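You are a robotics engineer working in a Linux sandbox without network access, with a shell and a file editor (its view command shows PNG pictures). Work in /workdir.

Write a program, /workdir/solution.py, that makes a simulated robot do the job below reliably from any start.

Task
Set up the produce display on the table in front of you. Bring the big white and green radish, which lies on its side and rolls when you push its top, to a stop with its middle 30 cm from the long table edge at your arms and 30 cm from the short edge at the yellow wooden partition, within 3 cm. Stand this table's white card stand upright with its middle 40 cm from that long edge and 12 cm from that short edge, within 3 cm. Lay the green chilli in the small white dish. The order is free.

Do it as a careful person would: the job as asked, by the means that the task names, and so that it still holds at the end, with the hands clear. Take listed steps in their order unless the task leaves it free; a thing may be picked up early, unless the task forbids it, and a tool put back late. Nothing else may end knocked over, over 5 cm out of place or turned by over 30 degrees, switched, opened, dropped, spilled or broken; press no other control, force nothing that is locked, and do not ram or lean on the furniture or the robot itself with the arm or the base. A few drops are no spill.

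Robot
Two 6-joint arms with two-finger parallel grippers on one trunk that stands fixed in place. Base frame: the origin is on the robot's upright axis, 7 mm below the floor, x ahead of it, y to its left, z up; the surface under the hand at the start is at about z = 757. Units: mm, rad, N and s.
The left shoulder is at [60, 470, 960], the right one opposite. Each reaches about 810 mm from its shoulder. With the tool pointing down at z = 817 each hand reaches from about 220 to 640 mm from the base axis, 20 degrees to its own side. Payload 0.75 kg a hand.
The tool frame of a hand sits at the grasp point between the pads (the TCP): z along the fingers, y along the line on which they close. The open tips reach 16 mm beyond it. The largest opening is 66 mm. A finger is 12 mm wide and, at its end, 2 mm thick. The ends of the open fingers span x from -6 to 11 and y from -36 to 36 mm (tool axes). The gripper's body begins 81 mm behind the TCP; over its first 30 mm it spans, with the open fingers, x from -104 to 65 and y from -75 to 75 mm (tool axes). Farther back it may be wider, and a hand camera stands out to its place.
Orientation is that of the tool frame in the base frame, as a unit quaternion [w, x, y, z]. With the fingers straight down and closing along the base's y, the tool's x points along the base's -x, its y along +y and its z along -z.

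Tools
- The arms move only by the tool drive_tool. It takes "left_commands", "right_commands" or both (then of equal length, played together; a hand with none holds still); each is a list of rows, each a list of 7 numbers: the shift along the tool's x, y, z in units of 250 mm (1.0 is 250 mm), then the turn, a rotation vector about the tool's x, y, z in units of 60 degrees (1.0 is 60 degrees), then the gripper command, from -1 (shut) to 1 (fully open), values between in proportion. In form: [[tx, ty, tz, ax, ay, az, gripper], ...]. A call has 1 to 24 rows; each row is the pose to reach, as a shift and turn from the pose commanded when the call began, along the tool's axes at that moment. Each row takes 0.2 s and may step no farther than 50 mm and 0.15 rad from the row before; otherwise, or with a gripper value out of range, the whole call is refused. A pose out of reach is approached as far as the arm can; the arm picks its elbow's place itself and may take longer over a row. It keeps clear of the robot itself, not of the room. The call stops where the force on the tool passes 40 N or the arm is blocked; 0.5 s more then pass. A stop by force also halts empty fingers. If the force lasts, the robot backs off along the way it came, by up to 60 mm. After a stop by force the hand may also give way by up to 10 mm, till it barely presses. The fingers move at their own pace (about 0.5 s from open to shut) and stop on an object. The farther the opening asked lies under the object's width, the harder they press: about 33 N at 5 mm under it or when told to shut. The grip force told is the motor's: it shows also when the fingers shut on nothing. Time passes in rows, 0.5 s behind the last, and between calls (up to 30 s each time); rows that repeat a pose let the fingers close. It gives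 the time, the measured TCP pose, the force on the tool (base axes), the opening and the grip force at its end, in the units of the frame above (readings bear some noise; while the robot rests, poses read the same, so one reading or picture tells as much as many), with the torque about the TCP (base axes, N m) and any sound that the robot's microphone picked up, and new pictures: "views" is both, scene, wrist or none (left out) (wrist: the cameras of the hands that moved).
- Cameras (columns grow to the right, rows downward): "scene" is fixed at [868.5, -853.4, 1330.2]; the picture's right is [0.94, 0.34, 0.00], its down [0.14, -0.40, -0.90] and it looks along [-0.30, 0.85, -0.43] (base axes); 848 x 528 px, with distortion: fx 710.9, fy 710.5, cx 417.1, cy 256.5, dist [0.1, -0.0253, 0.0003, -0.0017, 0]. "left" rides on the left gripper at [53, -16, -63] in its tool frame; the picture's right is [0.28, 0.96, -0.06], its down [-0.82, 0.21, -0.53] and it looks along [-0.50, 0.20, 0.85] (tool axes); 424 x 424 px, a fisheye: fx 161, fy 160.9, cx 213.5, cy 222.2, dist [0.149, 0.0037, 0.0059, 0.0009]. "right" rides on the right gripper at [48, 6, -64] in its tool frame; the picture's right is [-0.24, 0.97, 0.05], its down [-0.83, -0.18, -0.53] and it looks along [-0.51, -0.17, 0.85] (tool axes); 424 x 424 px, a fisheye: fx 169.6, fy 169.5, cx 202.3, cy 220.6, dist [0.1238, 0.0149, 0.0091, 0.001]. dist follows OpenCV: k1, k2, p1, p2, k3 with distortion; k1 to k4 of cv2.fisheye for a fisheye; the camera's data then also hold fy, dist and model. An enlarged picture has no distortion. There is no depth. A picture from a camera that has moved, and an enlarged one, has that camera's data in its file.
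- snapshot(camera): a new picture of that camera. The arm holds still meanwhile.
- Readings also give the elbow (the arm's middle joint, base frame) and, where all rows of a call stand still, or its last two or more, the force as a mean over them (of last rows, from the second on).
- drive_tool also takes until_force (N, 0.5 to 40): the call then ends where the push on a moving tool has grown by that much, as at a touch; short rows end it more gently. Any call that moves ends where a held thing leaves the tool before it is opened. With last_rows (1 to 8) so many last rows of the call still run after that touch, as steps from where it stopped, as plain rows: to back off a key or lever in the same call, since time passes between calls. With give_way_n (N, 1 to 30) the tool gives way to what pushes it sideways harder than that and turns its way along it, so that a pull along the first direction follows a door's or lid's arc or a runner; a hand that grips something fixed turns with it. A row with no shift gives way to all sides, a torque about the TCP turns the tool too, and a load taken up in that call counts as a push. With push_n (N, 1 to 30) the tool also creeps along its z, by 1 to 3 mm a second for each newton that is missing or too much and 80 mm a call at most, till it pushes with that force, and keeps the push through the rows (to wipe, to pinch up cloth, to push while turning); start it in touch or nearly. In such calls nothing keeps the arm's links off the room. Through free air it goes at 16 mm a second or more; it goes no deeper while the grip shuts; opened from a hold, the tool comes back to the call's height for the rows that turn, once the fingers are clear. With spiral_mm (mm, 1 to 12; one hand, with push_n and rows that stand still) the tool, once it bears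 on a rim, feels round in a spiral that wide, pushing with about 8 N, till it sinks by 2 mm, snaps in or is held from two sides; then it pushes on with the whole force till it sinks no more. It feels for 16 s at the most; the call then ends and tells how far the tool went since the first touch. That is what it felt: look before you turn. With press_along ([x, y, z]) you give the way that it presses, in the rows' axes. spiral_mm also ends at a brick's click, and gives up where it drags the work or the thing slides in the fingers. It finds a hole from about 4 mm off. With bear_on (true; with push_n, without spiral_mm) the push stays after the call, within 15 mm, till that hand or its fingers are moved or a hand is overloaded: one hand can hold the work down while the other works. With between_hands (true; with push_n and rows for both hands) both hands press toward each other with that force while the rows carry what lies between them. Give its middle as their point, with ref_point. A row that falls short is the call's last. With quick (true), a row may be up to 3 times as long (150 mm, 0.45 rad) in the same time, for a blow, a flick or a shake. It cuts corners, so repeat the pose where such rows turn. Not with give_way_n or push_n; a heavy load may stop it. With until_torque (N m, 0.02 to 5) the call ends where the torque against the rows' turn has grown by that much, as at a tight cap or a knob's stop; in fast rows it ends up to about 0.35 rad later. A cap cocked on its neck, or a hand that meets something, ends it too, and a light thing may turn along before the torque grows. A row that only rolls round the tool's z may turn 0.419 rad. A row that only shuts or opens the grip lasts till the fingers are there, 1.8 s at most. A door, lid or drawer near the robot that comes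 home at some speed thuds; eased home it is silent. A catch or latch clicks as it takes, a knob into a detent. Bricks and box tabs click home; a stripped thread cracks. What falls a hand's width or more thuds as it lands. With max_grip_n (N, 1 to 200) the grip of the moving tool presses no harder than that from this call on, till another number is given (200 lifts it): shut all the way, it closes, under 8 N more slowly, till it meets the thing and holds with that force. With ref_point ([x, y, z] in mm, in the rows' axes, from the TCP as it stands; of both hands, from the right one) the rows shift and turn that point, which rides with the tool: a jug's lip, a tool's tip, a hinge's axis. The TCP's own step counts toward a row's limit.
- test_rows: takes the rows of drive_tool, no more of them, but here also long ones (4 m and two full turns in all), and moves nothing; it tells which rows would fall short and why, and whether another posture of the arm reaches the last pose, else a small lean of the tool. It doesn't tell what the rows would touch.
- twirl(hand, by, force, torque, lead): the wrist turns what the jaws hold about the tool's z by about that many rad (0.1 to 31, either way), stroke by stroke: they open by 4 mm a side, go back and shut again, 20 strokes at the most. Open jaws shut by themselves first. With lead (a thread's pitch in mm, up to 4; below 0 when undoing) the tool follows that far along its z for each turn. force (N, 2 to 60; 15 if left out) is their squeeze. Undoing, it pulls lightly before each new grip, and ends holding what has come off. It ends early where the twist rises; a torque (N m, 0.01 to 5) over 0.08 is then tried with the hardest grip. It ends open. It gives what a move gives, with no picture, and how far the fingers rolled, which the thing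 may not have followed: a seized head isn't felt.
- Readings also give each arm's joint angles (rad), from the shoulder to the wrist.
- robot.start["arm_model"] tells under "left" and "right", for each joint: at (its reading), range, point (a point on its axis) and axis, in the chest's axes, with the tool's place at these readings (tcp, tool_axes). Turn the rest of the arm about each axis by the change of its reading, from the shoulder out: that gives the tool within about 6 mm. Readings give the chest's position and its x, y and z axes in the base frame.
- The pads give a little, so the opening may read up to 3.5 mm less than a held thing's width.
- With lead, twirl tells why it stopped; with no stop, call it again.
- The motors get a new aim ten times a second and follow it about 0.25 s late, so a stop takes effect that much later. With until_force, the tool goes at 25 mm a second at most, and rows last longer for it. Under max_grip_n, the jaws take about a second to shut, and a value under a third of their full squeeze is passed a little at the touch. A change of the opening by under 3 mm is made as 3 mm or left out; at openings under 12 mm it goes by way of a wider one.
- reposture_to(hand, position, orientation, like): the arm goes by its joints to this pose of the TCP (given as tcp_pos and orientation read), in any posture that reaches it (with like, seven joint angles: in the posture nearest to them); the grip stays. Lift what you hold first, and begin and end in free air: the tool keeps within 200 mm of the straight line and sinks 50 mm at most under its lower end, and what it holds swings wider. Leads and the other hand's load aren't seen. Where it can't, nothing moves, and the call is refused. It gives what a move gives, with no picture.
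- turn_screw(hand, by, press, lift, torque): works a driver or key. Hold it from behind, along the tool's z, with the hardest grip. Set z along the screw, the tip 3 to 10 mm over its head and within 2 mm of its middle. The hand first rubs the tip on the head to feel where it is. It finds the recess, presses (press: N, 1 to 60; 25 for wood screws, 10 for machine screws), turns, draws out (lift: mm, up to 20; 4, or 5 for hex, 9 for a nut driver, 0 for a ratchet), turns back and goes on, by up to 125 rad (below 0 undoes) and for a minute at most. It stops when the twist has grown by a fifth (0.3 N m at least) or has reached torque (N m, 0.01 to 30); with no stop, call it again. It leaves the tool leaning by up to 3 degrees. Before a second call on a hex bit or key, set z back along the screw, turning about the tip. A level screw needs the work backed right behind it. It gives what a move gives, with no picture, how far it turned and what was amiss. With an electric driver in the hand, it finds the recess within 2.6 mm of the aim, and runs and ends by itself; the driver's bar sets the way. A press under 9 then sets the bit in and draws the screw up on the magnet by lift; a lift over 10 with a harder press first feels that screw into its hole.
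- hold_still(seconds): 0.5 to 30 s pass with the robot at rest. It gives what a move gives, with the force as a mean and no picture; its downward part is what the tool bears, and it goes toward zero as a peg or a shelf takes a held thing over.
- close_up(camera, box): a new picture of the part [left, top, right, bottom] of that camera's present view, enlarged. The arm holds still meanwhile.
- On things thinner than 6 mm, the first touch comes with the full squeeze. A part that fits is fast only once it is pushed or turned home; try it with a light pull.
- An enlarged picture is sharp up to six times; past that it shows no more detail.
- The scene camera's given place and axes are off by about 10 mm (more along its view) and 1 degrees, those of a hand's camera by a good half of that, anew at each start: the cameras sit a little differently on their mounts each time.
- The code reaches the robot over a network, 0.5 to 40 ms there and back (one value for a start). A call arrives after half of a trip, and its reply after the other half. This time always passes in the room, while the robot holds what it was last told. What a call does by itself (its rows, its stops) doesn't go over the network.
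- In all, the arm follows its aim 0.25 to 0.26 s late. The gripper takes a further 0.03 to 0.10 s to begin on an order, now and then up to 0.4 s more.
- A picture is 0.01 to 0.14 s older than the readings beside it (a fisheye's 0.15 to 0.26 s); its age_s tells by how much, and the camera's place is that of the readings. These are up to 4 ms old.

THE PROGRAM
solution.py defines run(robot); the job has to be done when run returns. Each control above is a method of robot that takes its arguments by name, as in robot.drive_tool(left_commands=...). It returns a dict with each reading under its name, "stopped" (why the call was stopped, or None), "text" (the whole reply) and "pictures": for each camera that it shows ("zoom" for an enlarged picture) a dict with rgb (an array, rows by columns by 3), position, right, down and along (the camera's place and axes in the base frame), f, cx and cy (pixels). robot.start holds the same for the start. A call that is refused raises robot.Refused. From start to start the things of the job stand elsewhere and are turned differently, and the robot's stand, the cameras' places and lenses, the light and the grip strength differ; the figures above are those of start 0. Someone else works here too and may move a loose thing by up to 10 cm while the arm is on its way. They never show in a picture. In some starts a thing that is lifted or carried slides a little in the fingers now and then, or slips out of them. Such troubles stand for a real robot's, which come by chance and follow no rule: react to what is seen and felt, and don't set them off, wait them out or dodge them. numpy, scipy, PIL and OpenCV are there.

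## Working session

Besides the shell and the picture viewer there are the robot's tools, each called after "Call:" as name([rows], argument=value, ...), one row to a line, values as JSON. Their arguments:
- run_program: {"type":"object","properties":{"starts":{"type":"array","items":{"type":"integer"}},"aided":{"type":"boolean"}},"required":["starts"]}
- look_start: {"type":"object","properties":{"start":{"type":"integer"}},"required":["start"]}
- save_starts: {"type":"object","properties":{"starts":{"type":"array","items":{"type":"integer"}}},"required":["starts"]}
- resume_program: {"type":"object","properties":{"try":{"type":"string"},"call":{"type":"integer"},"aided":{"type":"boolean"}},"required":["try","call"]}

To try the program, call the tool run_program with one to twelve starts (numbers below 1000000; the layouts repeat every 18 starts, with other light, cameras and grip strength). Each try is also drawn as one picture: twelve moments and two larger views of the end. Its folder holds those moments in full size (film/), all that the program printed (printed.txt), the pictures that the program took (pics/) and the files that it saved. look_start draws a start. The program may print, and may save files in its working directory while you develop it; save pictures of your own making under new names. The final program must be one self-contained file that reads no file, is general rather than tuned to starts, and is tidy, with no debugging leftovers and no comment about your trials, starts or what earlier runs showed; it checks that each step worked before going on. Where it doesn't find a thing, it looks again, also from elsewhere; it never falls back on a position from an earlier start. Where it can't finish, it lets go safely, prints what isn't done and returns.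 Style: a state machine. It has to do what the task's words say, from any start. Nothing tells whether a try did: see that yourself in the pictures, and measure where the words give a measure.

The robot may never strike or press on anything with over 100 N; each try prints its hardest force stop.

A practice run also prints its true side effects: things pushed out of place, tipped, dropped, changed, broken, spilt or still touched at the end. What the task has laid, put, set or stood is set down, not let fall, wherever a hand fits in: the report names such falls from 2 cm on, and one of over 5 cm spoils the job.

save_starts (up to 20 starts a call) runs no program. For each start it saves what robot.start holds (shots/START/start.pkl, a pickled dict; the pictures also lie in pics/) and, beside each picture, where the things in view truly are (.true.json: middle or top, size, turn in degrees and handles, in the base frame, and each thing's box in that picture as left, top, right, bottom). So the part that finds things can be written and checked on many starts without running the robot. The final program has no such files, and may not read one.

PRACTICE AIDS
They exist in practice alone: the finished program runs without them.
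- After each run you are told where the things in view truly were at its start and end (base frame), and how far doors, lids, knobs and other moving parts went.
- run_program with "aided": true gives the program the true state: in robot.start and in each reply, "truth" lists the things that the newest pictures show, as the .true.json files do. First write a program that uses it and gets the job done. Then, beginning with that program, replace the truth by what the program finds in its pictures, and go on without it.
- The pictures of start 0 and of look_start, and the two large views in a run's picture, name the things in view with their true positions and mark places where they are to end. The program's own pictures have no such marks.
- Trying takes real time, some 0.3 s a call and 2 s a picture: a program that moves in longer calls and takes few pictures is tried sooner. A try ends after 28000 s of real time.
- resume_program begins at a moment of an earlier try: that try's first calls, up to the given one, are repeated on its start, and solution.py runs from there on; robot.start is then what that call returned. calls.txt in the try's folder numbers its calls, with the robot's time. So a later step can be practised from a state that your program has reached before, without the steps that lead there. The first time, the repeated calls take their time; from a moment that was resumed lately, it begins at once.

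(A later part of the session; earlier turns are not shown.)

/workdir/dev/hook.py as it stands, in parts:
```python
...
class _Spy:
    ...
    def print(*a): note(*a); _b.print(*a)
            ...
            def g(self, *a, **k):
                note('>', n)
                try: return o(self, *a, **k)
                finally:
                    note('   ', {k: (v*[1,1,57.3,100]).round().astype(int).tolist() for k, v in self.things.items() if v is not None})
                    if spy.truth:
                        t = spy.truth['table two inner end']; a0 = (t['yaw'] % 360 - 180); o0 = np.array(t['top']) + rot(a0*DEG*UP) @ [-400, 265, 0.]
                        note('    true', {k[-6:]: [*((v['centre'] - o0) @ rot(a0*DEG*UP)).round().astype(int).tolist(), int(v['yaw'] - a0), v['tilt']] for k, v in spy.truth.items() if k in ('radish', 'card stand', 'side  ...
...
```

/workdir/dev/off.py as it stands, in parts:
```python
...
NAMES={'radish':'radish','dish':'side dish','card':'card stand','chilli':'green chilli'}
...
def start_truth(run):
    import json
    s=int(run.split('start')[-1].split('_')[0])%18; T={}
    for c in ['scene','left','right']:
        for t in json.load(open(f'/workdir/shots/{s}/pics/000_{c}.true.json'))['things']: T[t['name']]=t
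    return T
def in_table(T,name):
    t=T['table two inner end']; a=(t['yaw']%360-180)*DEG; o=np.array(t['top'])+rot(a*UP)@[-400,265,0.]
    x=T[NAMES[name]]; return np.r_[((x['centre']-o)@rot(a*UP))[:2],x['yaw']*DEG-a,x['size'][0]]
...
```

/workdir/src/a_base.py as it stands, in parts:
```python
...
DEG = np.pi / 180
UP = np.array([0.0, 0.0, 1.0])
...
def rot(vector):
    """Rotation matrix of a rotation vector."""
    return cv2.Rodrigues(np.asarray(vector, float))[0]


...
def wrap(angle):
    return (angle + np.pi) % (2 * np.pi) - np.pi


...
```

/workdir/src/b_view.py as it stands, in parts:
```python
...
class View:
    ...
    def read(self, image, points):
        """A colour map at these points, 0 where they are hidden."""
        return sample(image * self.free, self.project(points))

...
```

```bash
cd /workdir && cat src/c_find.py src/d_arm.py
```

```text
# ---------------------------------------------------------------- finding the things

def outline(view, corners):
    """The outline of a convex part in a view, as weights of its corners: points and tangents."""
    rays = corners - view.position
    rays /= norm(rays)[:, None]
    ahead = rays.mean(0) / norm(rays.mean(0))
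    across = np.cross(view.axes[:, 1], ahead)
    flat = rays @ np.c_[across, np.cross(ahead, across)] / np.maximum(rays @ ahead, 0.05)[:, None]
    hull = cv2.convexHull(np.float32(1000 * flat), returnPoints=False).ravel()
    unit = np.eye(len(corners))
    points, tangents = [], []
    for first, last in zip(hull, np.roll(hull, -1)):
        count = int(norm(corners[last] - corners[first]) / 4) + 1
        for share in (np.arange(count) + 0.5) / count:
            points.append((1 - share) * unit[first] + share * unit[last])
            tangents.append(unit[last] - unit[first])
    return np.array(points), np.array(tangents)


def covered(view, parts, margin=3):
    """The pixels that these convex parts hide."""
    mask = np.zeros_like(view.free)
    for corners in parts:
        if view.facing(corners, 0.4).any():
            cv2.fillPoly(mask, [np.int32(view.project(outline(view, corners)[0] @ corners).round())], 1)
    return cv2.dilate(mask, np.ones((2 * margin + 1, 2 * margin + 1)))


def without(view, things):
    """The view with these things, given by name, taken as hidden."""
    view = copy.copy(view)
    parts = [placed(part, sighting) for name, sighting in things.items() if sighting is not None
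             for part in PARTS[name]]
    view.free = view.free * (1 - covered(view, parts))
    return view


def outline_misses(name, view, sighting, reach):
    """For each part: how far its outline lies off the picture's edges, slopes, and the points tried."""
    colour = view.pale if name == "radish" else view.white
    for index, part in enumerate(PARTS[name]):
        corners = placed(part, sighting)
        weights, tangents = outline(view, corners)
        chosen = view.spaced(weights @ corners, 4)
        in_front = covered(view, [placed(other, sighting) for other in PARTS[name][:index]])
        chosen = chosen[sample(in_front, view.project(weights[chosen] @ corners), 0) == 0]
        own, points = weights[chosen] @ part, weights[chosen] @ corners
        normals = view.normals(points, tangents[chosen] @ corners)
        per_mm = view.lens["f"] / norm(corners.mean(0) - view.position)
        pixels, contrast = view.edges(colour, points, normals, np.clip(reach * per_mm, 2.5, 20))
        sharp = contrast > 0.12

        def misses(values):
            away = view.project(placed(own[sharp], values)) - pixels[sharp]
            return np.sum(away * normals[sharp], 1) / (0.7 + 1.2 * per_mm)

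        yield *slopes(misses, sighting, [0.1, 0.1, 0.001, 0.001]), len(points)


def fit_outline(name, views, guess, reaches=(20, 14, 9, 6, 4), scale_spread=0.05):
    """Fit a thing to its outline; gives the sighting and the share of the outline that bears it out."""
    information = np.diag(np.array([40, 40, 0.4, scale_spread]) ** -2.0)
    sighting = np.array(guess, float)
    for reach in reaches:
        misses, jacobians, counts = zip(*(part for view in views for part in outline_misses(name, view, sighting, reach)))
        misses = np.concatenate(misses)
        sighting += robust_step(np.vstack(jacobians), misses, reach / 4, information, sighting - guess)[0]
    if not 0.82 < sighting[3] < 1.2:
        return sighting, 0.0
    return sighting, np.sum(abs(misses) < 1.5) / max(sum(counts), 20)


TOP_X, TOP_Y = np.arange(-10, TABLE_WIDTH, 4.0), np.arange(-900, 10, 4.0)


def plan_view(view, colour, z):
    """A colour map as seen from straight above, for things at height z."""
    return view.read(colour, grid(TOP_X, TOP_Y, z))


def peaks(score, least, count):
    """The cells of the highest, separate tops of a map."""
    score, cells = score.copy(), []
    while len(cells) < count and score.max() > least:
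        cells.append(np.unravel_index(score.argmax(), score.shape))
        cv2.circle(score, (int(cells[-1][1]), int(cells[-1][0])), 14, 0, -1)
    return cells


def disc(radius, size):
    inside = np.float32(norm(np.indices((size, size)).T - size // 2) <= radius)
    return inside / inside.sum()


def radish_guesses(views):
    """Wide green patches, with the way from their white side."""
    yaws = np.arange(0, 360, 6) * DEG
    for view in views:
        patches = cv2.filter2D(plan_view(view, view.green, RADISH_RADIUS), -1, disc(10, 21))
        for i, j in peaks(patches, 0.3, 2):
            green = np.array([TOP_X[i], TOP_Y[j]])
            tail = box_points(np.arange(-130, -50, 10), sides(60, 7), [RADISH_RADIUS])
            whiteness = [view.read(view.white, placed(tail, np.r_[green, yaw, 1])).mean() for yaw in yaws]
            if max(whiteness) > 0.25:
                yaw = yaws[np.argmax(whiteness)]
                yield np.r_[green - 48 * heading(yaw), wrap(yaw), 1]


def dish_guesses(views):
    """White discs with no white around them."""
    around = np.float32((disc(17, 35) > 0) & (disc(14.5, 35) == 0))
    for view in views:
        discs = cv2.filter2D(plan_view(view, view.white, DISH_HEIGHT), -1, disc(12, 35) - around / around.sum())
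        for i, j in peaks(discs, 0.3, 2):
            yield np.array([TOP_X[i], TOP_Y[j], 0, 1])


def card_guesses(views):
    """Lines on the table over which the views agree that it is white up to a card's height."""
    total, weight = 0, 0
    for view in views:
        levels = [view.project(grid(TOP_X, TOP_Y, z)) for z in np.linspace(10, CARD_HEIGHT - 15, 7)]
        total = total + sum(sample(np.minimum(2 * view.white, 1) * view.free, pixels) for pixels in levels)
        weight = weight + sum(sample(np.float32(view.free), pixels) for pixels in levels)
    columns = np.float32(total / (weight + 5))
    yaws = np.arange(-90, 90, 10) * DEG
    lines = []
    for yaw in yaws:
        cells = np.int32(np.round(12 + np.outer(sides(22, 45), heading(yaw))))
        kernel = np.zeros((25, 25), np.float32)
        np.add.at(kernel, tuple(cells.T), 1 / len(cells))
        lines.append(cv2.filter2D(columns, -1, kernel))
    for i, j in peaks(np.max(lines, 0) - 0.5 * cv2.blur(columns, (25, 25)), 0.15, 4):
        yield np.array([TOP_X[i], TOP_Y[j], yaws[np.argmax([line[i, j] for line in lines])], 1])


GUESSES = {"radish": radish_guesses, "dish": dish_guesses, "card": card_guesses}


def find_solid(name, views, last=None):
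    """Where the radish, the dish or the card stand is in these views, or None."""
    guesses = [] if last is None else [last]
    for guess in GUESSES[name](views):
        if all(norm(guess[:2] - other[:2]) > 10 or abs(wrap(guess[2] - other[2])) > 0.2 for other in guesses):
            guesses.append(guess if last is None else np.r_[guess[:3], last[3]])
    fits = [fit_outline(name, views, guess, scale_spread=0.05 if last is None else 0.005) for guess in guesses
            if norm(guess[:2] - GRILL_MIDDLE) > GRILL_RADIUS - 50]
    sighting, share = max(fits, key=lambda fit: fit[1], default=(None, 0))
    return sighting if share > 0.6 else None


def chilli_in(view, z):
    """The most chilli-like thin green streak in a view, taken to lie at height z, or None."""
    points = grid(np.arange(-10, TABLE_WIDTH, 1.5), np.arange(-1000, 10, 1.5), z)
    pixels = view.project(points)
    count, labels, stats, _ = cv2.connectedComponentsWithStats(np.uint8(sample(view.green * view.free, pixels) > 0.5))
    streaks = []
    for label in range(1, count):
        if not 150 < stats[label, cv2.CC_STAT_AREA] < 1200:
            continue
        streak = points[labels == label][:, :2]
        middle = streak.mean(0)
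        along, across = np.linalg.svd(streak - middle, full_matrices=False)[2]
        way = (streak - middle) @ along
        length, width = np.ptp(way), 4 * np.std((streak - middle) @ across)
        middle = middle + along * (way.max() + way.min()) / 2
        whole = view.sees(np.c_[middle + np.outer(sides(length + 12, 7), along), np.full(7, z)]).all()
        if whole and 60 < length < 115 and width < 0.33 * length:
            on_grill = norm(middle - GRILL_MIDDLE) < GRILL_RADIUS
            streaks.append((abs(length - CHILLI_LENGTH) + 100 * on_grill, np.r_[middle, bearing(along), 1]))
    return min(streaks, key=lambda item: item[0], default=(0, None))[1]


def find_chilli(views, z):
    """Where the chilli is, by the view that has it nearest and most from above, or None."""
    found = [(view, chilli_in(view, z)) for view in views]
    found = [(view.position[2] + 2 * norm(view.position[:2] - sighting[:2])
              + 1000 * (norm(sighting[:2] - GRILL_MIDDLE) < GRILL_RADIUS), sighting)
             for view, sighting in found if sighting is not None]
    return min(found, key=lambda item: item[0], default=(0, None))[1]


# ---------------------------------------------------------------- the arms

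class Arm:
    """One arm: its kinematics, and moves that make up for the slack of its soft joints."""

    def __init__(self, robot, side):
        self.robot, self.side = robot, side
        model = robot.start["arm_model"][side]
        chest, chest_axes = np.array(robot.start["chest position"]), np.array(robot.start["chest axes"])
        self.used = norm(np.array(model["axis"])) > 0.5
        self.home, self.limits = np.array(model["at"])[self.used], np.array(model["range"])[self.used]
        self.pivots = chest + np.array(model["point"])[self.used] @ chest_axes
        self.hinges = np.array(model["axis"])[self.used] @ chest_axes
        self.tcp = chest + np.array(model["tcp"]) @ chest_axes
        self.tool_axes = rot(rotvec((np.array(model["tool_axes"]) @ chest_axes).T))
        self.calibration = Calibration()
        self._note(robot.start)
        self.commanded, self.opening = self.joints, OPEN
        self.lag_rising, self.lag_falling = np.zeros(6), np.zeros(6)
        tcp, axes, _ = self.forward(self.joints)
        camera = robot.start["pictures"][side]
        self.mount = (axes.T @ (camera["position"] - tcp),
                      axes.T @ np.array([camera["right"], camera["down"], camera["along"]]).T)

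    def forward(self, joints):
        """TCP, tool axes and Jacobian in the base frame."""
        turn, shift, pivots, hinges = np.eye(3), np.zeros(3), [], []
        for pivot, hinge, angle in zip(self.pivots, self.hinges, joints - self.home):
            pivots.append(turn @ pivot + shift)
            hinges.append(turn @ hinge)
            turn = turn @ rot(hinge * angle)
            shift = pivots[-1] - turn @ pivot
        tcp = turn @ self.tcp + shift
        return tcp, turn @ self.tool_axes, np.c_[np.cross(hinges, tcp - pivots), hinges].T

    def _inverse(self, tcp, axes, joints):
        """Joint angles near the given ones for this TCP and these axes, or None."""
        weights = np.r_[1, 1, 1, 200, 200, 200]
        for _ in range(25):
            now, now_axes, jacobian = self.forward(joints)
            miss = np.r_[tcp - now, rotvec(axes @ now_axes.T)] * weights
            if norm(miss) < 0.05:
                return joints
            jacobian = jacobian * weights[:, None]
            step = np.linalg.solve(jacobian.T @ jacobian + np.eye(6), jacobian.T @ miss)
            joints = joints + step / max(1, abs(step).max() / 0.6)
        return None

    def _note(self, reply):
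        w, x, y, z = reply[self.side + "_orientation"]
        coarse = np.array(reply[self.side + "_joint angles"])[self.used]
        fine = self._inverse(reply[self.side + "_tcp_pos"], Rotation.from_quat([x, y, z, w]).as_matrix(), coarse)
        self.joints = coarse if fine is None else fine
        self.width, self.lift_force = reply[self.side + "_grip_width"], reply[self.side + "_ft_force"][2]

    def shoulder(self):
        origin, turn = self.calibration.frame()
        return (self.pivots[1] - origin) @ turn

    def outward(self, xy):
        """The bearing from the shoulder to a place."""
        turn = self.calibration.values[3]
        return wrap(bearing(xy[:2] - self.shoulder()[:2]) + turn) - turn

    def unwound(self, pose):
        """The pose with its yaw counted the way that the wrist can turn."""
        outward = self.outward(pose)
        return np.r_[pose[:3], outward + wrap(pose[3] - outward), pose[4:]]

    def pose(self, joints=None):
        """The tool's true pose at these joint readings (the present ones if left out)."""
        origin, turn = self.calibration.frame()
        tcp, axes, _ = self.forward((self.joints if joints is None else joints) + self.calibration.offsets(self))
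        axes = turn.T @ axes
        lean = axes[:2, 2] / np.sinc(np.arccos(min(1, -axes[2, 2])) / np.pi)
        yaw = bearing(-(rot([-lean[1], lean[0], 0]) @ axes)[:, 0])
        return self.unwound(np.r_[(tcp - origin) @ turn + axes @ FINGERTIP, yaw, lean])

    def _in_base(self, pose):
        origin, turn = self.calibration.frame()
        axes = turn @ attitude(pose)
        return origin + turn @ pose[:3] - axes @ FINGERTIP, axes

    def _readings_for(self, pose, near):
        offsets = self.calibration.offsets(self)
        joints = self._inverse(*self._in_base(pose), near + offsets)
        if joints is None:
            raise Setback(f"the {self.side} arm can't reach")
        return joints - offsets

    def reaches(self, pose, spare=22.0):
        """Whether the arm gets there without being stretched or at the end of a joint."""
        tcp, axes = self._in_base(pose)
        shoulder, elbow, wrist = self.pivots[[1, 2, 4]]
        span = tcp - axes[:, 2] * norm(self.tcp - wrist) - shoulder
        if not 200 < norm(span) < norm(elbow - shoulder) + norm(wrist - elbow) - spare:
            return False
        swing = wrap(bearing(span) - bearing(wrist - shoulder))
        twist = wrap(pose[3] - self.outward(pose)) - wrap(bearing(-self.tool_axes[:, 0]) - bearing(wrist - shoulder))
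        near = self.home + np.r_[swing * np.sign(self.hinges[0, 2]), 0, 0, 0, 0, twist * np.sign(self.hinges[5, 2])]
        joints = self._inverse(tcp, axes, near)
        return (joints is not None and joints[4] > 0.2
                and np.all((joints > self.limits[:, 0] + 0.15) & (joints < self.limits[:, 1] - 0.15)))

    def _send(self, path, **options):
        """Drive through these commanded joint angles, in rows and calls of the allowed length."""
        rows, last = [], self.commanded
        for joints in path:
            (start, start_axes, _), (end, end_axes, _) = self.forward(last), self.forward(joints)
            count = int(max(norm(end - start) / 45, norm(rotvec(start_axes.T @ end_axes)) / 0.135)) + 1
            rows += list(np.linspace(last, joints, count + 1)[1:])
            last = joints
        for first in range(0, len(rows), 20):
            start, start_axes, _ = self.forward(self.commanded)
            commands = []
            for joints in rows[first:first + 20]:
                tcp, axes, _ = self.forward(joints)
                commands.append(np.r_[(tcp - start) @ start_axes / 250, rotvec(start_axes.T @ axes) / (60 * DEG),
                                      2 * self.opening / OPEN - 1].tolist())
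            reply = self.robot.drive_tool(**{self.side + "_commands": commands}, **options)
            self.commanded = joints
            self._note(reply)
            if reply["stopped"] or "out of reach" in reply["text"]:
                self.commanded = self.joints
                raise Setback(reply["stopped"] or f"the {self.side} arm fell short")
        return reply

    def _follow(self, poses):
        """Pass through free air, each joint commanded ahead by the lag that it last showed that way."""
        path, last = [], self.joints
        lag = np.clip(self.joints - self.commanded, self.lag_rising, self.lag_falling)
        for pose in poses:
            joints = self._readings_for(pose, last)
            change = joints - last
            lag = np.where(change > 0.1 * DEG, self.lag_rising, np.where(change < -0.1 * DEG, self.lag_falling, lag))
            path.append(joints - lag)
            before, last = last, joints
        self._send(path + path[-1:])
        lag, change = self.joints - self.commanded, self.joints - before
        went = np.sign(change) * (abs(change) > 0.15 * DEG) * (change * (last - before) > 0)
        self.lag_rising = np.where(went > 0, lag, np.minimum(lag, self.lag_rising)).clip(-1.5 * DEG, 1.5 * DEG)
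        self.lag_falling = np.where(went < 0, lag, np.maximum(lag, self.lag_falling)).clip(self.lag_rising, 3.5 * DEG)

    def move(self, pose, step=30.0, within=None):
        """Go straight to a pose, at step mm a row; with within, correct till the tips are that near."""
        pose = self.unwound(pose)
        self._follow(between(self.pose(), pose, step))
        for _ in range(4 if within else 0):
            if norm(self.pose()[:3] - pose[:3]) < within:
                break
            self._follow([pose])

    def travel(self, pose, within=None):
        """Go to a pose by way of a height that clears everything on the table."""
        here = self.pose()
        if here[2] < TRAVEL_HEIGHT - 20:
            self.move(self.reachable(at_height(here, TRAVEL_HEIGHT)))
        if pose[2] < TRAVEL_HEIGHT:
            self.move(self.reachable(at_height(pose, TRAVEL_HEIGHT)))
        self.move(pose, within=within)

    def reachable(self, pose):
        """The pose, drawn toward the shoulder as far as it takes."""
        inward = np.r_[-heading(self.outward(pose)), 0, 0, 0, 0]
        for way in range(0, 300, 10):
            if self.reaches(pose + way * inward, spare=12):
                return pose + way * inward
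        raise Setback(f"the {self.side} arm can't reach")

    def nudge(self, shift, step=6.0):
        """Shift the command itself, as is needed when the tool bears on something."""
        start = self.pose(self.commanded)
        path = [self._readings_for(pose, self.commanded) for pose in between(start, start + np.r_[shift, 0, 0, 0], step)]
        self._send(path)

    def strain(self):
        """How far the command lies beyond the fingertips."""
        return (self.pose(self.commanded) - self.pose())[:3]

    def touch_down(self, lowest):
        """Sink till the hand bears on something; gives False if the tips get to lowest without."""
        forces, stalled = [self.lift_force], 0.0
        while self.pose()[2] > lowest:
            before = self.pose()[2]
            self.nudge(-3 * UP)
            sunk = before - self.pose()[2]
            stalled = stalled + 3 - sunk if sunk < 1.8 else 0.0
            if not stalled:
                forces.append(self.lift_force)
            elif stalled > 9 or self.lift_force > max(np.median(forces), 4) + 5:
                return True
        return False

    def grip(self, opening, **options):
        self.opening = opening
        self._send([self.commanded] * 2, **options)

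    def picture(self):
        return View(self, self._send([self.commanded], views="wrist")["pictures"][self.side])

    def look(self):
        """A picture from here, placed by the table's outline in it."""
        return self.calibration.absorb([self.picture()], (7, 5, 3, 3))[0]

    def vantage(self, target, height, back=0, turn=0.0):
        """A pose from which the hand's camera has the target in the clear part of its picture."""
        outward = self.outward(np.array(target))
        for way in range(back, 900, 20):
            lean = np.clip(np.arctan2(way, height) - 5 * DEG, 0, 45 * DEG)
            pose = np.r_[target - way * heading(outward), height, outward + turn, lean * heading(outward)]
            if self.reaches(pose, spare=35):
                return pose
        return None
```

```bash
cd /workdir && cat dev/hook.py dev/e4.py dev/off.py dev/t1.py dev/sheet.py dev/common.py
```

```text
# ---- development wrapper
import pickle as _pk, builtins as _b, traceback as _tb, time as _time
_run = run
class _Spy:
    def __init__(s, robot):
        s._r = robot; s.start = robot.start; s.Refused = robot.Refused; s.log = [('start', {}, robot.start)]; s.truth = {}; s.t = 0; s._t(robot.start)
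    def _t(s, r):
        s.t = r.get('t', s.t)
        for t in r.get('truth') or []: s.truth[t['name']] = t
    def __getattr__(s, n):
        def f(**k):
            r = getattr(s._r, n)(**k); s.log.append((n, k, r)); s._t(r); return r
        return f
def run(robot):
    global print
    spy = _Spy(robot); f = open('notes.txt', 'w')
    def note(*a): _b.print(f'[{len(spy.log)-1} {spy.t:.0f}s]', *a, file=f, flush=True)
    def print(*a): note(*a); _b.print(*a)
    np.set_printoptions(precision=1, suppress=True, linewidth=200)
    if 'Job' in globals():
        def wrapm(n):
            o = getattr(Job, n)
            def g(self, *a, **k):
                note('>', n)
                try: return o(self, *a, **k)
                finally:
                    note('   ', {k: (v*[1,1,57.3,100]).round().astype(int).tolist() for k, v in self.things.items() if v is not None})
                    if spy.truth:
                        t = spy.truth['table two inner end']; a0 = (t['yaw'] % 360 - 180); o0 = np.array(t['top']) + rot(a0*DEG*UP) @ [-400, 265, 0.]
                        note('    true', {k[-6:]: [*((v['centre'] - o0) @ rot(a0*DEG*UP)).round().astype(int).tolist(), int(v['yaw'] - a0), v['tilt']] for k, v in spy.truth.items() if k in ('radish', 'card stand', 'side dish', 'green chilli')})
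            g.__name__ = n
            setattr(Job, n, g)
        for n in ('check', 'straddle_radish', 'slide_radish', 'take_card', 'stand_card', 'take_chilli', 'lay_chilli', 'pass_chilli', 'let_go'):
            if hasattr(Job, n): wrapm(n)
    t0 = _time.process_time()
    try: _run(spy)
    except Exception:
        note(_tb.format_exc()); raise
    finally:
        note('cpu', _time.process_time() - t0)
        _pk.dump(spy.log, open('log.pkl', 'wb'))
def run(robot):
    arms=[Arm(robot,s) for s in('left','right')]; sg={'left':1,'right':-1}
    views=[]
    for a in arms:
        a.travel(tool_pose([300,200*sg[a.side]],350,0)); views.append(a.picture())
    cal=locate_table(views)
    if cal is None: print('NO TABLE'); return
    print(cal.values[:4],cal.agreeing,cal.checked)
    def park(a):
        o,T=a.calibration.frame(); a.travel(tool_pose(((np.r_[280,500*sg[a.side],0]-o)@T)[:2],340,-a.calibration.values[3]))
    for a in arms: a.calibration=cal
    park(arms[1])
    for a,L in zip(arms,([((110,-140),230,0,70),((110,-140),280,0,-40),((170,-220),330,0,30),((430,-110),300,180,0)],[((90,-480),230,0,-70),((120,-350),280,0,40),((150,-500),330,0,-20),((430,-110),300,260,0)])):
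        for t,h,b,tu in L:
            p=a.vantage(t,h,b,tu*DEG)
            if p is None: print('none',a.side,t); continue
            a.travel(p); views.append(a.picture())
        park(a)
import sys,glob,pickle,time,os
exec(''.join(open(f).read() for f in sorted(glob.glob('/workdir/src/*.py'))))
np.set_printoptions(precision=1,suppress=True,linewidth=220)
class Fake: pass
NAMES={'radish':'radish','dish':'side dish','card':'card stand','chilli':'green chilli'}
def replay(run):
    L=pickle.load(open(run+'/log.pkl','rb')); r=Fake(); r.start=L[0][2]
    arms={s:Arm(r,s) for s in('left','right')}; V=[]; T={}
    for i,(n,k,rep) in enumerate(L):
        for t in rep.get('truth') or []: T[t['name']]=t
        for s,p in rep['pictures'].items():
            if s in arms and i: arms[s]._note(rep); v=View(arms[s],p); v.truth=dict(T); v.call=i; V.append(v)
    return arms,V,L
def start_truth(run):
    import json
    s=int(run.split('start')[-1].split('_')[0])%18; T={}
    for c in ['scene','left','right']:
        for t in json.load(open(f'/workdir/shots/{s}/pics/000_{c}.true.json'))['things']: T[t['name']]=t
    return T
def in_table(T,name):
    t=T['table two inner end']; a=(t['yaw']%360-180)*DEG; o=np.array(t['top'])+rot(a*UP)@[-400,265,0.]
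    x=T[NAMES[name]]; return np.r_[((x['centre']-o)@rot(a*UP))[:2],x['yaw']*DEG-a,x['size'][0]]
def draw(v,things={}):
    im=v.lens['rgb'][...,::-1].copy()
    cs,_=cv2.findContours(v.free,cv2.RETR_LIST,cv2.CHAIN_APPROX_NONE); cv2.drawContours(im,cs,-1,(120,120,120))
    P=[table_outline(v.position)[0]]
    for n,s in things.items():
        if s is None: continue
        if n=='chilli': P.append(placed(box_points(sides(89,20),[0],[6]),s)); continue
        for part in PARTS[n]:
            c=placed(part,s); P.append(outline(v,c)[0]@c)
    for k,p in enumerate(P):
        for u in v.project(p[v.facing(p,.3)]): cv2.circle(im,(int(round(u[0])),int(round(u[1]))),0,(255,0,255) if k else (255,255,0),-1)
    return im
def sheet(ims,n,name='/workdir/out/a.png'):
    ims=[im if im.ndim==3 else cv2.cvtColor(np.uint8(np.clip(im,0,1)*255),cv2.COLOR_GRAY2BGR) for im in ims]
    while len(ims)%n: ims.append(ims[0]*0)
    cv2.imwrite(name,np.vstack([np.hstack(ims[i:i+n]) for i in range(0,len(ims),n)]))
exec(open('/workdir/dev/off.py').read())
E={n:[] for n in NAMES}
for run in sorted(glob.glob('/workdir/runs/00[89]*')):
    t0=time.time(); arms,V,L=replay(run); T=V[-1].truth
    cal=locate_table(V[:2])
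    if cal is None: print(run,'none'); continue
    cal=Calibration(cal.values[[0,1,3]]); W=cal.absorb(V,COARSE_TO_FINE)
    t=T['table two inner end']; a=(t['yaw']%360-180)*DEG; o=np.array(t['top'])+rot(a*UP)@[-400,265,0.]
    out=[run[-7:],(cal.values[:3]-o)@rot(a*UP),round(cal.agreeing.sum()/cal.checked,2)]
    use=[W[4],W[5],W[-2],W[-1]]; th={}
    for n in NAMES:
        vs=[without(v,{k:x for k,x in th.items() if n!='chilli' or k=='radish'}) for v in use]
        s=find_chilli(vs,6.3) if n=='chilli' else find_solid(n,vs)
        th[n]=s
        if s is None: out+=[n,None]; continue
        g=in_table(T,n); e=np.r_[s[:2]-g[:2],0 if n=='dish' else wrap(2*(s[2]-g[2]))/2/DEG,g[3]/s[3]]; E[n].append(e)
        out+=[n[0],e.round().astype(int)]+([] if n=='chilli' else [round(fit_outline(n,vs,s,(4,))[1],2)])
    print(*out,round(time.time()-t0))
for n in E: print(n,np.mean(E[n],0),np.std(E[n],0))
import sys; sys.path.insert(0,'/workdir/dev')
from common import *
# sheet.py run cam(s) cols [indices]
d=glob.glob(f'/workdir/runs/{sys.argv[1]}')[0]; cams=sys.argv[2].split(','); n=int(sys.argv[3])
fs=[f for f in sorted(glob.glob(d+'/pics/*.png')) if f[:-4].split('_')[-1] in cams]
if len(sys.argv)>4: fs=eval(f'list(np.array(fs)[{sys.argv[4]}])')
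sc=float(sys.argv[5]) if len(sys.argv)>5 else 1
ims=[]
for f in fs:
    im=cv2.imread(f)
    if im.shape[1]>424 and len(cams)>1: im=im[0:424,212:636].copy()
    im=cv2.resize(im,None,fx=sc,fy=sc,interpolation=cv2.INTER_AREA)
    cv2.putText(im,os.path.basename(f)[:-4],(2,12),0,.4,(0,255,255));ims.append(im)
cv2.imwrite('/workdir/out/a.png',grid(ims,n))
import json,pickle,numpy as np,cv2,sys,glob,os
def load(s):
    d=pickle.load(open(f'/workdir/shots/{s}/start.pkl','rb'))
    T={}
    for c in ['scene','left','right']:
        for t in json.load(open(f'/workdir/shots/{s}/pics/000_{c}.true.json'))['things']: T[t['name']]=t
    return d,T
def Rz(a):
    c,s=np.cos(a),np.sin(a); return np.array([[c,-s,0],[s,c,0],[0,0,1.]])
def true_table(T):
    t=T['table two inner end']; a=np.radians((t['yaw'])%360-180)
    o=np.array(t['top'])+Rz(a)@np.array([-400,265,0.])
    return o,a
from scipy.spatial.transform import Rotation as Rot
class Cam:
    def __init__(s,p):
        s.p=np.array(p['position'],float); M=np.array([p['right'],p['down'],p['along']],float).T
        u,_,v=np.linalg.svd(M); s.R=u@v
        s.fx=p['f']; s.fy=p.get('fy',p['f']); s.cx=p['cx']; s.cy=p['cy']; s.d=np.array(p.get('dist',[0]*5),float); s.model=p.get('model','pin'); s.rgb=p.get('rgb')
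        s.K=np.array([[s.fx,0,s.cx],[0,s.fy,s.cy],[0,0,1]])
    def proj(s,P):
        P=np.asarray(P,float); c=(P-s.p)@s.R
        if s.model=='fisheye':
            r=np.hypot(c[...,0],c[...,1])+1e-9; t=np.arctan2(r,c[...,2]); k=s.d
            td=t*(1+k[0]*t**2+k[1]*t**4+k[2]*t**6+k[3]*t**8)
            x,y=c[...,0]/r*td,c[...,1]/r*td
        else:
            x,y=c[...,0]/c[...,2],c[...,1]/c[...,2]; k=s.d; r2=x*x+y*y; g=1+k[0]*r2+k[1]*r2**2+k[4]*r2**3
            x,y=x*g+2*k[2]*x*y+k[3]*(r2+2*x*x),y*g+k[2]*(r2+2*y*y)+2*k[3]*x*y
        return np.stack([s.cx+s.fx*x,s.cy+s.fy*y],-1)
    def ray(s,uv):
        uv=np.asarray(uv,float).reshape(-1,1,2)
        if s.model=='fisheye': n=cv2.fisheye.undistortPoints(uv,s.K,s.d)
        else: n=cv2.undistortPoints(uv,s.K,s.d)
        n=np.c_[n.reshape(-1,2),np.ones(len(n))]; n/=np.linalg.norm(n,axis=1)[:,None]
        return n@s.R.T
    def hit(s,uv,z):
        r=s.ray(uv); return s.p+r*((z-s.p[2])/r[:,2])[:,None]
def tri(obs):
    A=np.zeros((3,3));b=np.zeros(3)
    for p,r in obs:
        M=np.eye(3)-np.outer(r,r);A+=M;b+=M@p
    return np.linalg.solve(A,b)
def tcam(s,name='scene'):
    d,T=load(s);o,a=true_table(T);c=Cam(d['pictures'][name]);c.p=Rz(-a)@(c.p-o);c.R=Rz(-a)@c.R;return c
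np.set_printoptions(precision=1,suppress=True,linewidth=200)
def runlog(d):
    L=pickle.load(open(d+'/log.pkl','rb'))
    return L
def draw_poly(im,c,P,col,n=40,closed=True):
    P=np.array(P,float); Q=np.roll(P,-1,0)
    if not closed: P,Q=P[:-1],Q[:-1]
    for a,b in zip(P,Q):
        pts=a+(b-a)*np.linspace(0,1,n)[:,None]; uv=c.proj(pts); ok=((pts-c.p)@c.R[:,2])>0.3*np.linalg.norm(pts-c.p,axis=1)
        for u in uv[ok]: cv2.circle(im,(int(round(u[0])),int(round(u[1]))),0,col,-1)
def grid(ims,n):
    ims=list(ims)
    while len(ims)%n: ims.append(ims[0]*0)
    return np.vstack([np.hstack(ims[i:i+n]) for i in range(0,len(ims),n)])
```

```bash
cd /workdir && cat dev/e2.py dev/e3.py; ls runs/007_start5 runs/007_start5/film | head -40
```

```text
def run(robot):
    b=Bot(robot); A=np.degrees(b.a); h='left'
    b.move('right',[280,-480,1100],ori())
    def rad():
        t=b.truth['radish']; a=np.radians(t['yaw']); return np.array(t['centre']),np.array([np.cos(a),np.sin(a),0]),np.array([-np.sin(a),np.cos(a),0]),t['yaw'],t['size']
    Z=np.array([0,0,1.])
    def mv(*a,**k):
        r=b.move(h,*a,**k); b.show('radish'); return r
    c,u,v,yaw,sz=rad(); r=sz[2]/2
    # side push
    R=ori(yaw-90,20,yaw-90)
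    mv(c+v*(r+30)+Z*150,R,grip=0,tag='above')
    mv(c+v*(r+30)+Z*10,R,tag='beside',step=20,pic='both')
    mv(c+v*(r-10)+Z*10,R,tag='push',step=4)
    for i in range(4): b.note(robot.hold_still(seconds=.5)); b.show('radish')
    mv(tag='look',pic='both')
    mv(c+v*(r+10)+Z*150,R,tag='up',step=20,pic=True)
    # straddle and drag
    c,u,v,yaw,sz=rad()
    R=ori(yaw,30,yaw); tip=16*R[:,2]
    mv(c+Z*150,R,grip=66,tag='above')
    mv(c-tip+Z*60,R,tag='over',step=15,pic=True)
    for z in (40,30,20,10,0): mv(c-tip+Z*z,R,tag='down',step=5)
    mv(tag='look',pic='both')
    for k in range(1,6): mv(c-tip+u*20*k,R,tag='drag',step=6)
    mv(tag='look',pic='both')
    for k in range(1,4): mv(c-tip+u*100+v*20*k,R,tag='side',step=6)
    mv(tag='look',pic='both')
    mv(c-tip+u*100+v*60+Z*80,R,tag='up',step=6,pic='both')
    for i in range(4): b.note(robot.hold_still(seconds=1)); b.show('radish')
    b.save()
def run(robot):
    b=Bot(robot); A=np.degrees(b.a); h='left'
    b.move('right',[280,-480,1100],ori())
    def get(n):
        t=b.truth[n]; a=np.radians(t['yaw']); return np.array(t['centre']),np.array([np.cos(a),np.sin(a),0]),np.array([-np.sin(a),np.cos(a),0]),t['yaw'],t['size']
    Z=np.array([0,0,1.]); n='card stand'
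    def mv(*a,**k):
        r=b.move(h,*a,**k); b.show(n); return r
    c,u,v,yaw,sz=get(n)
    g=c+Z*(sz[2]/2-20)-u*8
    for t in range(10,70,2):
        R=ori(yaw,t,yaw)
        if np.linalg.norm(g+Z*15-200*R[:,2]-SH[h])<580: break
    print('tilt',t)
    mv(g-R[:,2]*110,R,tag='pre',pic=True)
    c,u,v,yaw,sz=get(n); g=c+Z*(sz[2]/2-20)-u*8
    mv(g-R[:,2]*70,R,tag='pre',pic=True,step=15)
    mv(g,R,tag='at',pic='both',step=12)
    mv(grip=20,hold=1,tag='close');mv(grip=0,hold=2,tag='close',max_grip_n=15,pic=True)
    for z in (10,20,30,40): mv(g+Z*z,tag='lift',step=5)
    d=b.W([400,-120,0])-c; d[2]=0
    mv(g+Z*40+d,tag='carry',step=10,pic='both')
    for z in (20,10,0,-10,-20): mv(g+d+Z*z,tag='lower',step=5)
    mv(g+d-Z*5,tag='ease',step=5)
    mv(grip=20,hold=1,tag='open');mv(grip=60,hold=1,tag='open',pic=True)
    mv(g+d-R[:,2]*110+Z*20,tag='back',step=15,pic=True)
    mv([280,450,1120],ori())
    h='right';n='green chilli'
    c,u,v,yaw,sz=get(n); yaw=(yaw-45+90)%180-90+45
    R=reach_ori(h,c,yaw); tip=R[:,2]*16
    mv(c+Z*120,R,tag='above',pic=True,grip=45)
    c,u,v,yaw,sz=get(n)
    mv(c-tip+Z*50,R,tag='over',pic=True,step=15)
    for z in (15,5,0,-5,-10,-15,-20,-25): mv(c-tip+Z*z,tag='down',step=5)
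    mv(c-tip-Z*10,tag='ease',step=5,pic=True)
    mv(grip=0,hold=2,tag='close',max_grip_n=6,pic=True)
    mv(c-tip+Z*70,tag='lift',step=10,pic=True)
    d=get('side dish')[0]; R=reach_ori(h,d,yaw,585); tip=R[:,2]*16
    mv(c-tip+Z*140,tag='lift')
    mv(d-tip+Z*130,R,tag='carry',pic=True)
    for z in (40,20,10,0,-10,-20): mv(d-tip+Z*z,tag='down',step=8)
    mv(grip=30,hold=1,tag='open',pic='both')
    mv(d-tip+Z*100,tag='up',step=10,pic='both')
    b.save()
runs/007_start5:
calls.txt
film
film.png
log.pkl
notes.txt
pics
printed.txt
solution.py

runs/007_start5/film:
00_0s.png
01_7s.png
02_12s.png
03_17s.png
04_22s.png
05_28s.png
06_39s.png
07_46s.png
08_54s.png
09_60s.png
10_63s.png
11_63s.png
```

View /workdir/start0/pics/000_scene.png

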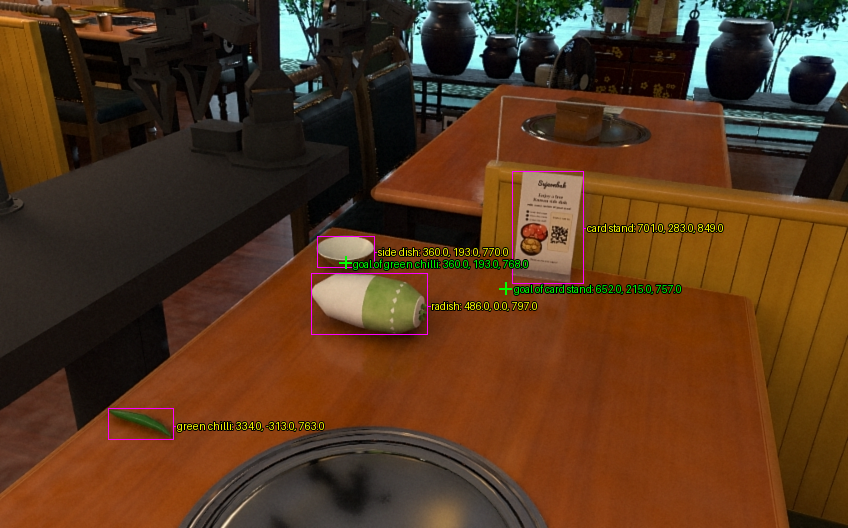

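```bash
cd /workdir && cut -c1-210 runs/006_start14/notes.txt | sed -n 14,70p
```

```text
up left t 17.4 aim [371.4  92.9 932. ] err [ -3.5   3.3 -19.9] [ 1.6  1.1 -0.2] F [-0.6, -0.2, -9.3] w 0.0 15.0
      radish [376.0, 29.0, 782.0] 5.0 0
above left t 20.5 aim [376.  29. 932.] err [0.2 2.5 0.6] [ 0.2  0.1 -0.2] F [-7.9, 19.2, -3.0] w 65.8 0.0
      radish [376.0, 29.0, 782.0] 5.0 0
over left t 22.2 aim [368.   28.3 855.9] err [3.  1.4 5. ] [-0.1 -0.4  0.2] F [1.6, -3.0, 5.7] w 65.8 0.0
      radish [376.0, 29.0, 782.0] 5.0 0
down left t 23.6 aim [368.   28.3 835.9] err [2.8 0.6 4.8] [ 0.1 -0.5  0.1] F [2.5, -2.0, 5.4] w 65.8 0.0
      radish [376.0, 29.0, 782.0] 5.0 0
down left t 24.5 aim [368.   28.3 825.9] err [ 2.7 -0.5  5. ] [-0.2 -0.5  0.5] F [2.1, -3.4, 6.7] w 65.8 0.0
      radish [376.0, 29.0, 782.0] 5.0 0
down left t 25.4 aim [368.   28.3 815.9] err [ 3.4 -1.2  8.3] [-0.1 -0.7  0.3] F [0.9, -1.5, 8.9] w 66.0 0.7
      radish [376.0, 29.0, 782.0] 5.0 0
down left t 26.3 aim [368.   28.3 805.9] err [ 4.5 -1.5 10.6] [ 0.2 -1.1 -0.1] F [-1.4, 3.4, 9.4] w 66.0 1.0
      radish [377.0, 25.0, 782.0] 5.0 0
down left t 27.2 aim [368.   28.3 795.9] err [ 5.6 -2.9 17.5] [-0.1 -1.4 -0.3] F [-4.4, 5.5, 17.4] w 66.0 0.5
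      radish [378.0, 22.0, 782.0] 5.0 0
look left t 28.0 aim [368.   28.3 795.9] err [ 5.6 -2.9 17.5] [-0.1 -1.4 -0.3] F [-4.5, 5.3, 17.7] w 66.0 0.6
      radish [378.0, 22.0, 782.0] 5.0 0
drag left t 29.3 aim [388.   30.  795.9] err [-3.7 -7.9 17.1] [-0.8 -1.5 -1.1] F [-13.1, 12.9, 16.8] w 66.1 0.8
      radish [389.0, 18.0, 782.0] 5.0 0
drag left t 30.6 aim [407.9  31.8 795.9] err [-4.2 -7.8 17.1] [-1.  -1.4 -1.1] F [-12.2, 10.5, 13.6] w 66.1 0.9
      radish [408.0, 19.0, 782.0] 5.0 0
drag left t 31.9 aim [427.8  33.5 795.9] err [-3.4 -8.3 17. ] [-1.  -1.4 -1.1] F [-14.7, 14.3, 13.3] w 66.1 0.9
      radish [429.0, 21.0, 782.0] 5.0 0
drag left t 33.3 aim [447.7  35.3 795.9] err [ -3.9 -10.3  17.1] [-1.1 -1.3 -1. ] F [-15.6, 14.6, 13.2] w 66.1 1.1
      radish [448.0, 20.0, 782.0] 5.0 0
drag left t 34.6 aim [467.6  37.  795.9] err [ -4.1 -10.9  16.8] [-1.1 -1.4 -1. ] F [-15.5, 14.5, 13.6] w 66.1 0.7
      radish [468.0, 22.0, 782.0] 5.0 0
look left t 35.3 aim [467.6  37.  795.9] err [ -4.1 -10.9  16.8] [-1.1 -1.4 -1. ] F [-16.0, 13.7, 12.0] w 66.1 0.5
      radish [468.0, 22.0, 782.0] 5.0 0
side left t 36.6 aim [465.9  56.9 795.9] err [  0.2 -14.6  17. ] [-1.4 -1.8 -1.2] F [9.3, -22.0, 9.5] w 66.1 1.0
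      radish [471.0, 37.0, 782.0] 5.0 0
side left t 38.0 aim [464.2  76.9 795.9] err [  2.2 -16.   17.2] [-1.5 -1.9 -1.2] F [9.2, -20.9, 10.7] w 66.1 0.9
      radish [471.0, 56.0, 782.0] 5.0 0
side left t 39.3 aim [462.4  96.8 795.9] err [  2.4 -15.5  17.2] [-1.5 -1.9 -1.2] F [9.8, -20.1, 10.4] w 66.1 0.7
      radish [469.0, 76.0, 782.0] 5.0 0
look left t 40.0 aim [462.4  96.8 795.9] err [  2.4 -15.4  17.2] [-1.5 -1.9 -1.2] F [10.3, -19.0, 10.1] w 66.1 0.7
      radish [469.0, 76.0, 782.0] 5.0 0
up left t 43.4 aim [462.4  96.8 875.9] err [ -2.5   2.8 -22.4] [2.  1.2 0.1] F [-1.6, 0.7, -9.2] w 65.8 0.1
      radish [464.0, 92.0, 782.0] 2.0 0
      radish [464.0, 92.0, 782.0] 2.0 0
      radish [464.0, 92.0, 782.0] 2.0 0
      radish [464.0, 92.0, 782.0] 2.0 0
      radish [464.0, 92.0, 782.0] 2.0 0
```

```bash
cd /workdir && cat > /tmp/lay.py <<'E'
exec(open('/workdir/dev/off.py').read())
import json
for s in range(18):
    T=start_truth(f'start{s}')
    t=T['table two inner end']; a=(t['yaw']%360-180)*DEG; o=np.array(t['top'])+rot(a*UP)@[-400,265,0.]
    out=[s,o.round(),round(a/DEG)]
    for n in NAMES:
        try: g=in_table(T,n); out+=[n[:2],(g[:2]).round().astype(int).tolist(),int(wrap(g[2])/DEG)]
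        except KeyError: out+=[n,None]
    print(*out)
E
python3 /tmp/lay.py; python3 dev/sheet.py 007_start5 right 4 "slice(0,12)" 0.8
```

```text
0 [253. 335. 757.] 0 ra [233, -335] 0 di [107, -142] 143 ca [448, -52] 6 ch [81, -648] -4
1 [264. 355. 746.] 3 ra [143, -298] 4 di [76, -160] 148 ca [421, -56] 6 ch [121, -628] 58
2 [173. 404. 752.] 5 ra [192, -393] -9 di [131, -175] -54 ca [501, -118] -2 ch [145, -628] -66
3 [457. -16. 758.] -42 ra [194, -269] 0 di [155, -136] -70 ca [432, -145] 6 ch [280, -512] 121
4 [232. 322. 756.] 1 ra [192, -321] 0 di [144, -111] 62 ca [410, -73] 6 ch [69, -484] 121
5 [266. 331. 754.] -5 ra [258, -351] 0 di [88, -242] 111 ca [429, -43] 6 ch [107, -464] 58
6 [244. 372. 748.] 2 ra [168, -381] 0 di [72, -148] 71 ca [454, -90] 6 ch [62, -594] -150
7 [144. 323. 753.] 4 ra [219, -417] 6 di [163, -108] -60 ca [520, -88] 18 ch [149, -518] 36
8 [264. 392. 753.] -1 ra [213, -448] 13 di [73, -166] 111 ca [469, -127] 6 ch [156, -609] -131
9 [254. 368. 750.] 5 ra [124, -401] 9 di [64, -169] -66 ca [371, -48] 9 ch [93, -626] 13
10 [213. 389. 745.] 2 ra [226, -367] 0 di [93, -208] -163 ca [378, -82] 6 ch [184, -558] -48
11 [250. 361. 753.] -3 ra [136, -412] 9 di [105, -231] 139 ca [453, -94] 6 ch [261, -519] 158
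12 [189. 367. 747.] 7 ra [150, -304] 15 di [137, -93] -162 ca [481, -122] 6 ch [92, -519] -170
13 [229. 302. 756.] -6 ra [166, -284] 0 di [112, -165] 137 ca [410, -156] 6 ch [95, -438] 121
14 [149. 318. 741.] 4 ra [206, -292] 0 di [155, -105] 155 ca [409, -149] 6 ch [250, -486] 114
15 [195. 319. 743.] -3 ra [247, -352] 0 di [127, -195] -94 ca [410, -69] 6 ch [167, -495] 149
16 [249. 373. 746.] -2 ra [147, -379] 4 di [105, -232] -33 ca [512, -58] 18 ch [97, -625] -84
17 [328. 479. 757.] -7 ra [93, -266] -11 di [84, -72] -91 ca [436, -113] 6 ch [141, -571] 29
```

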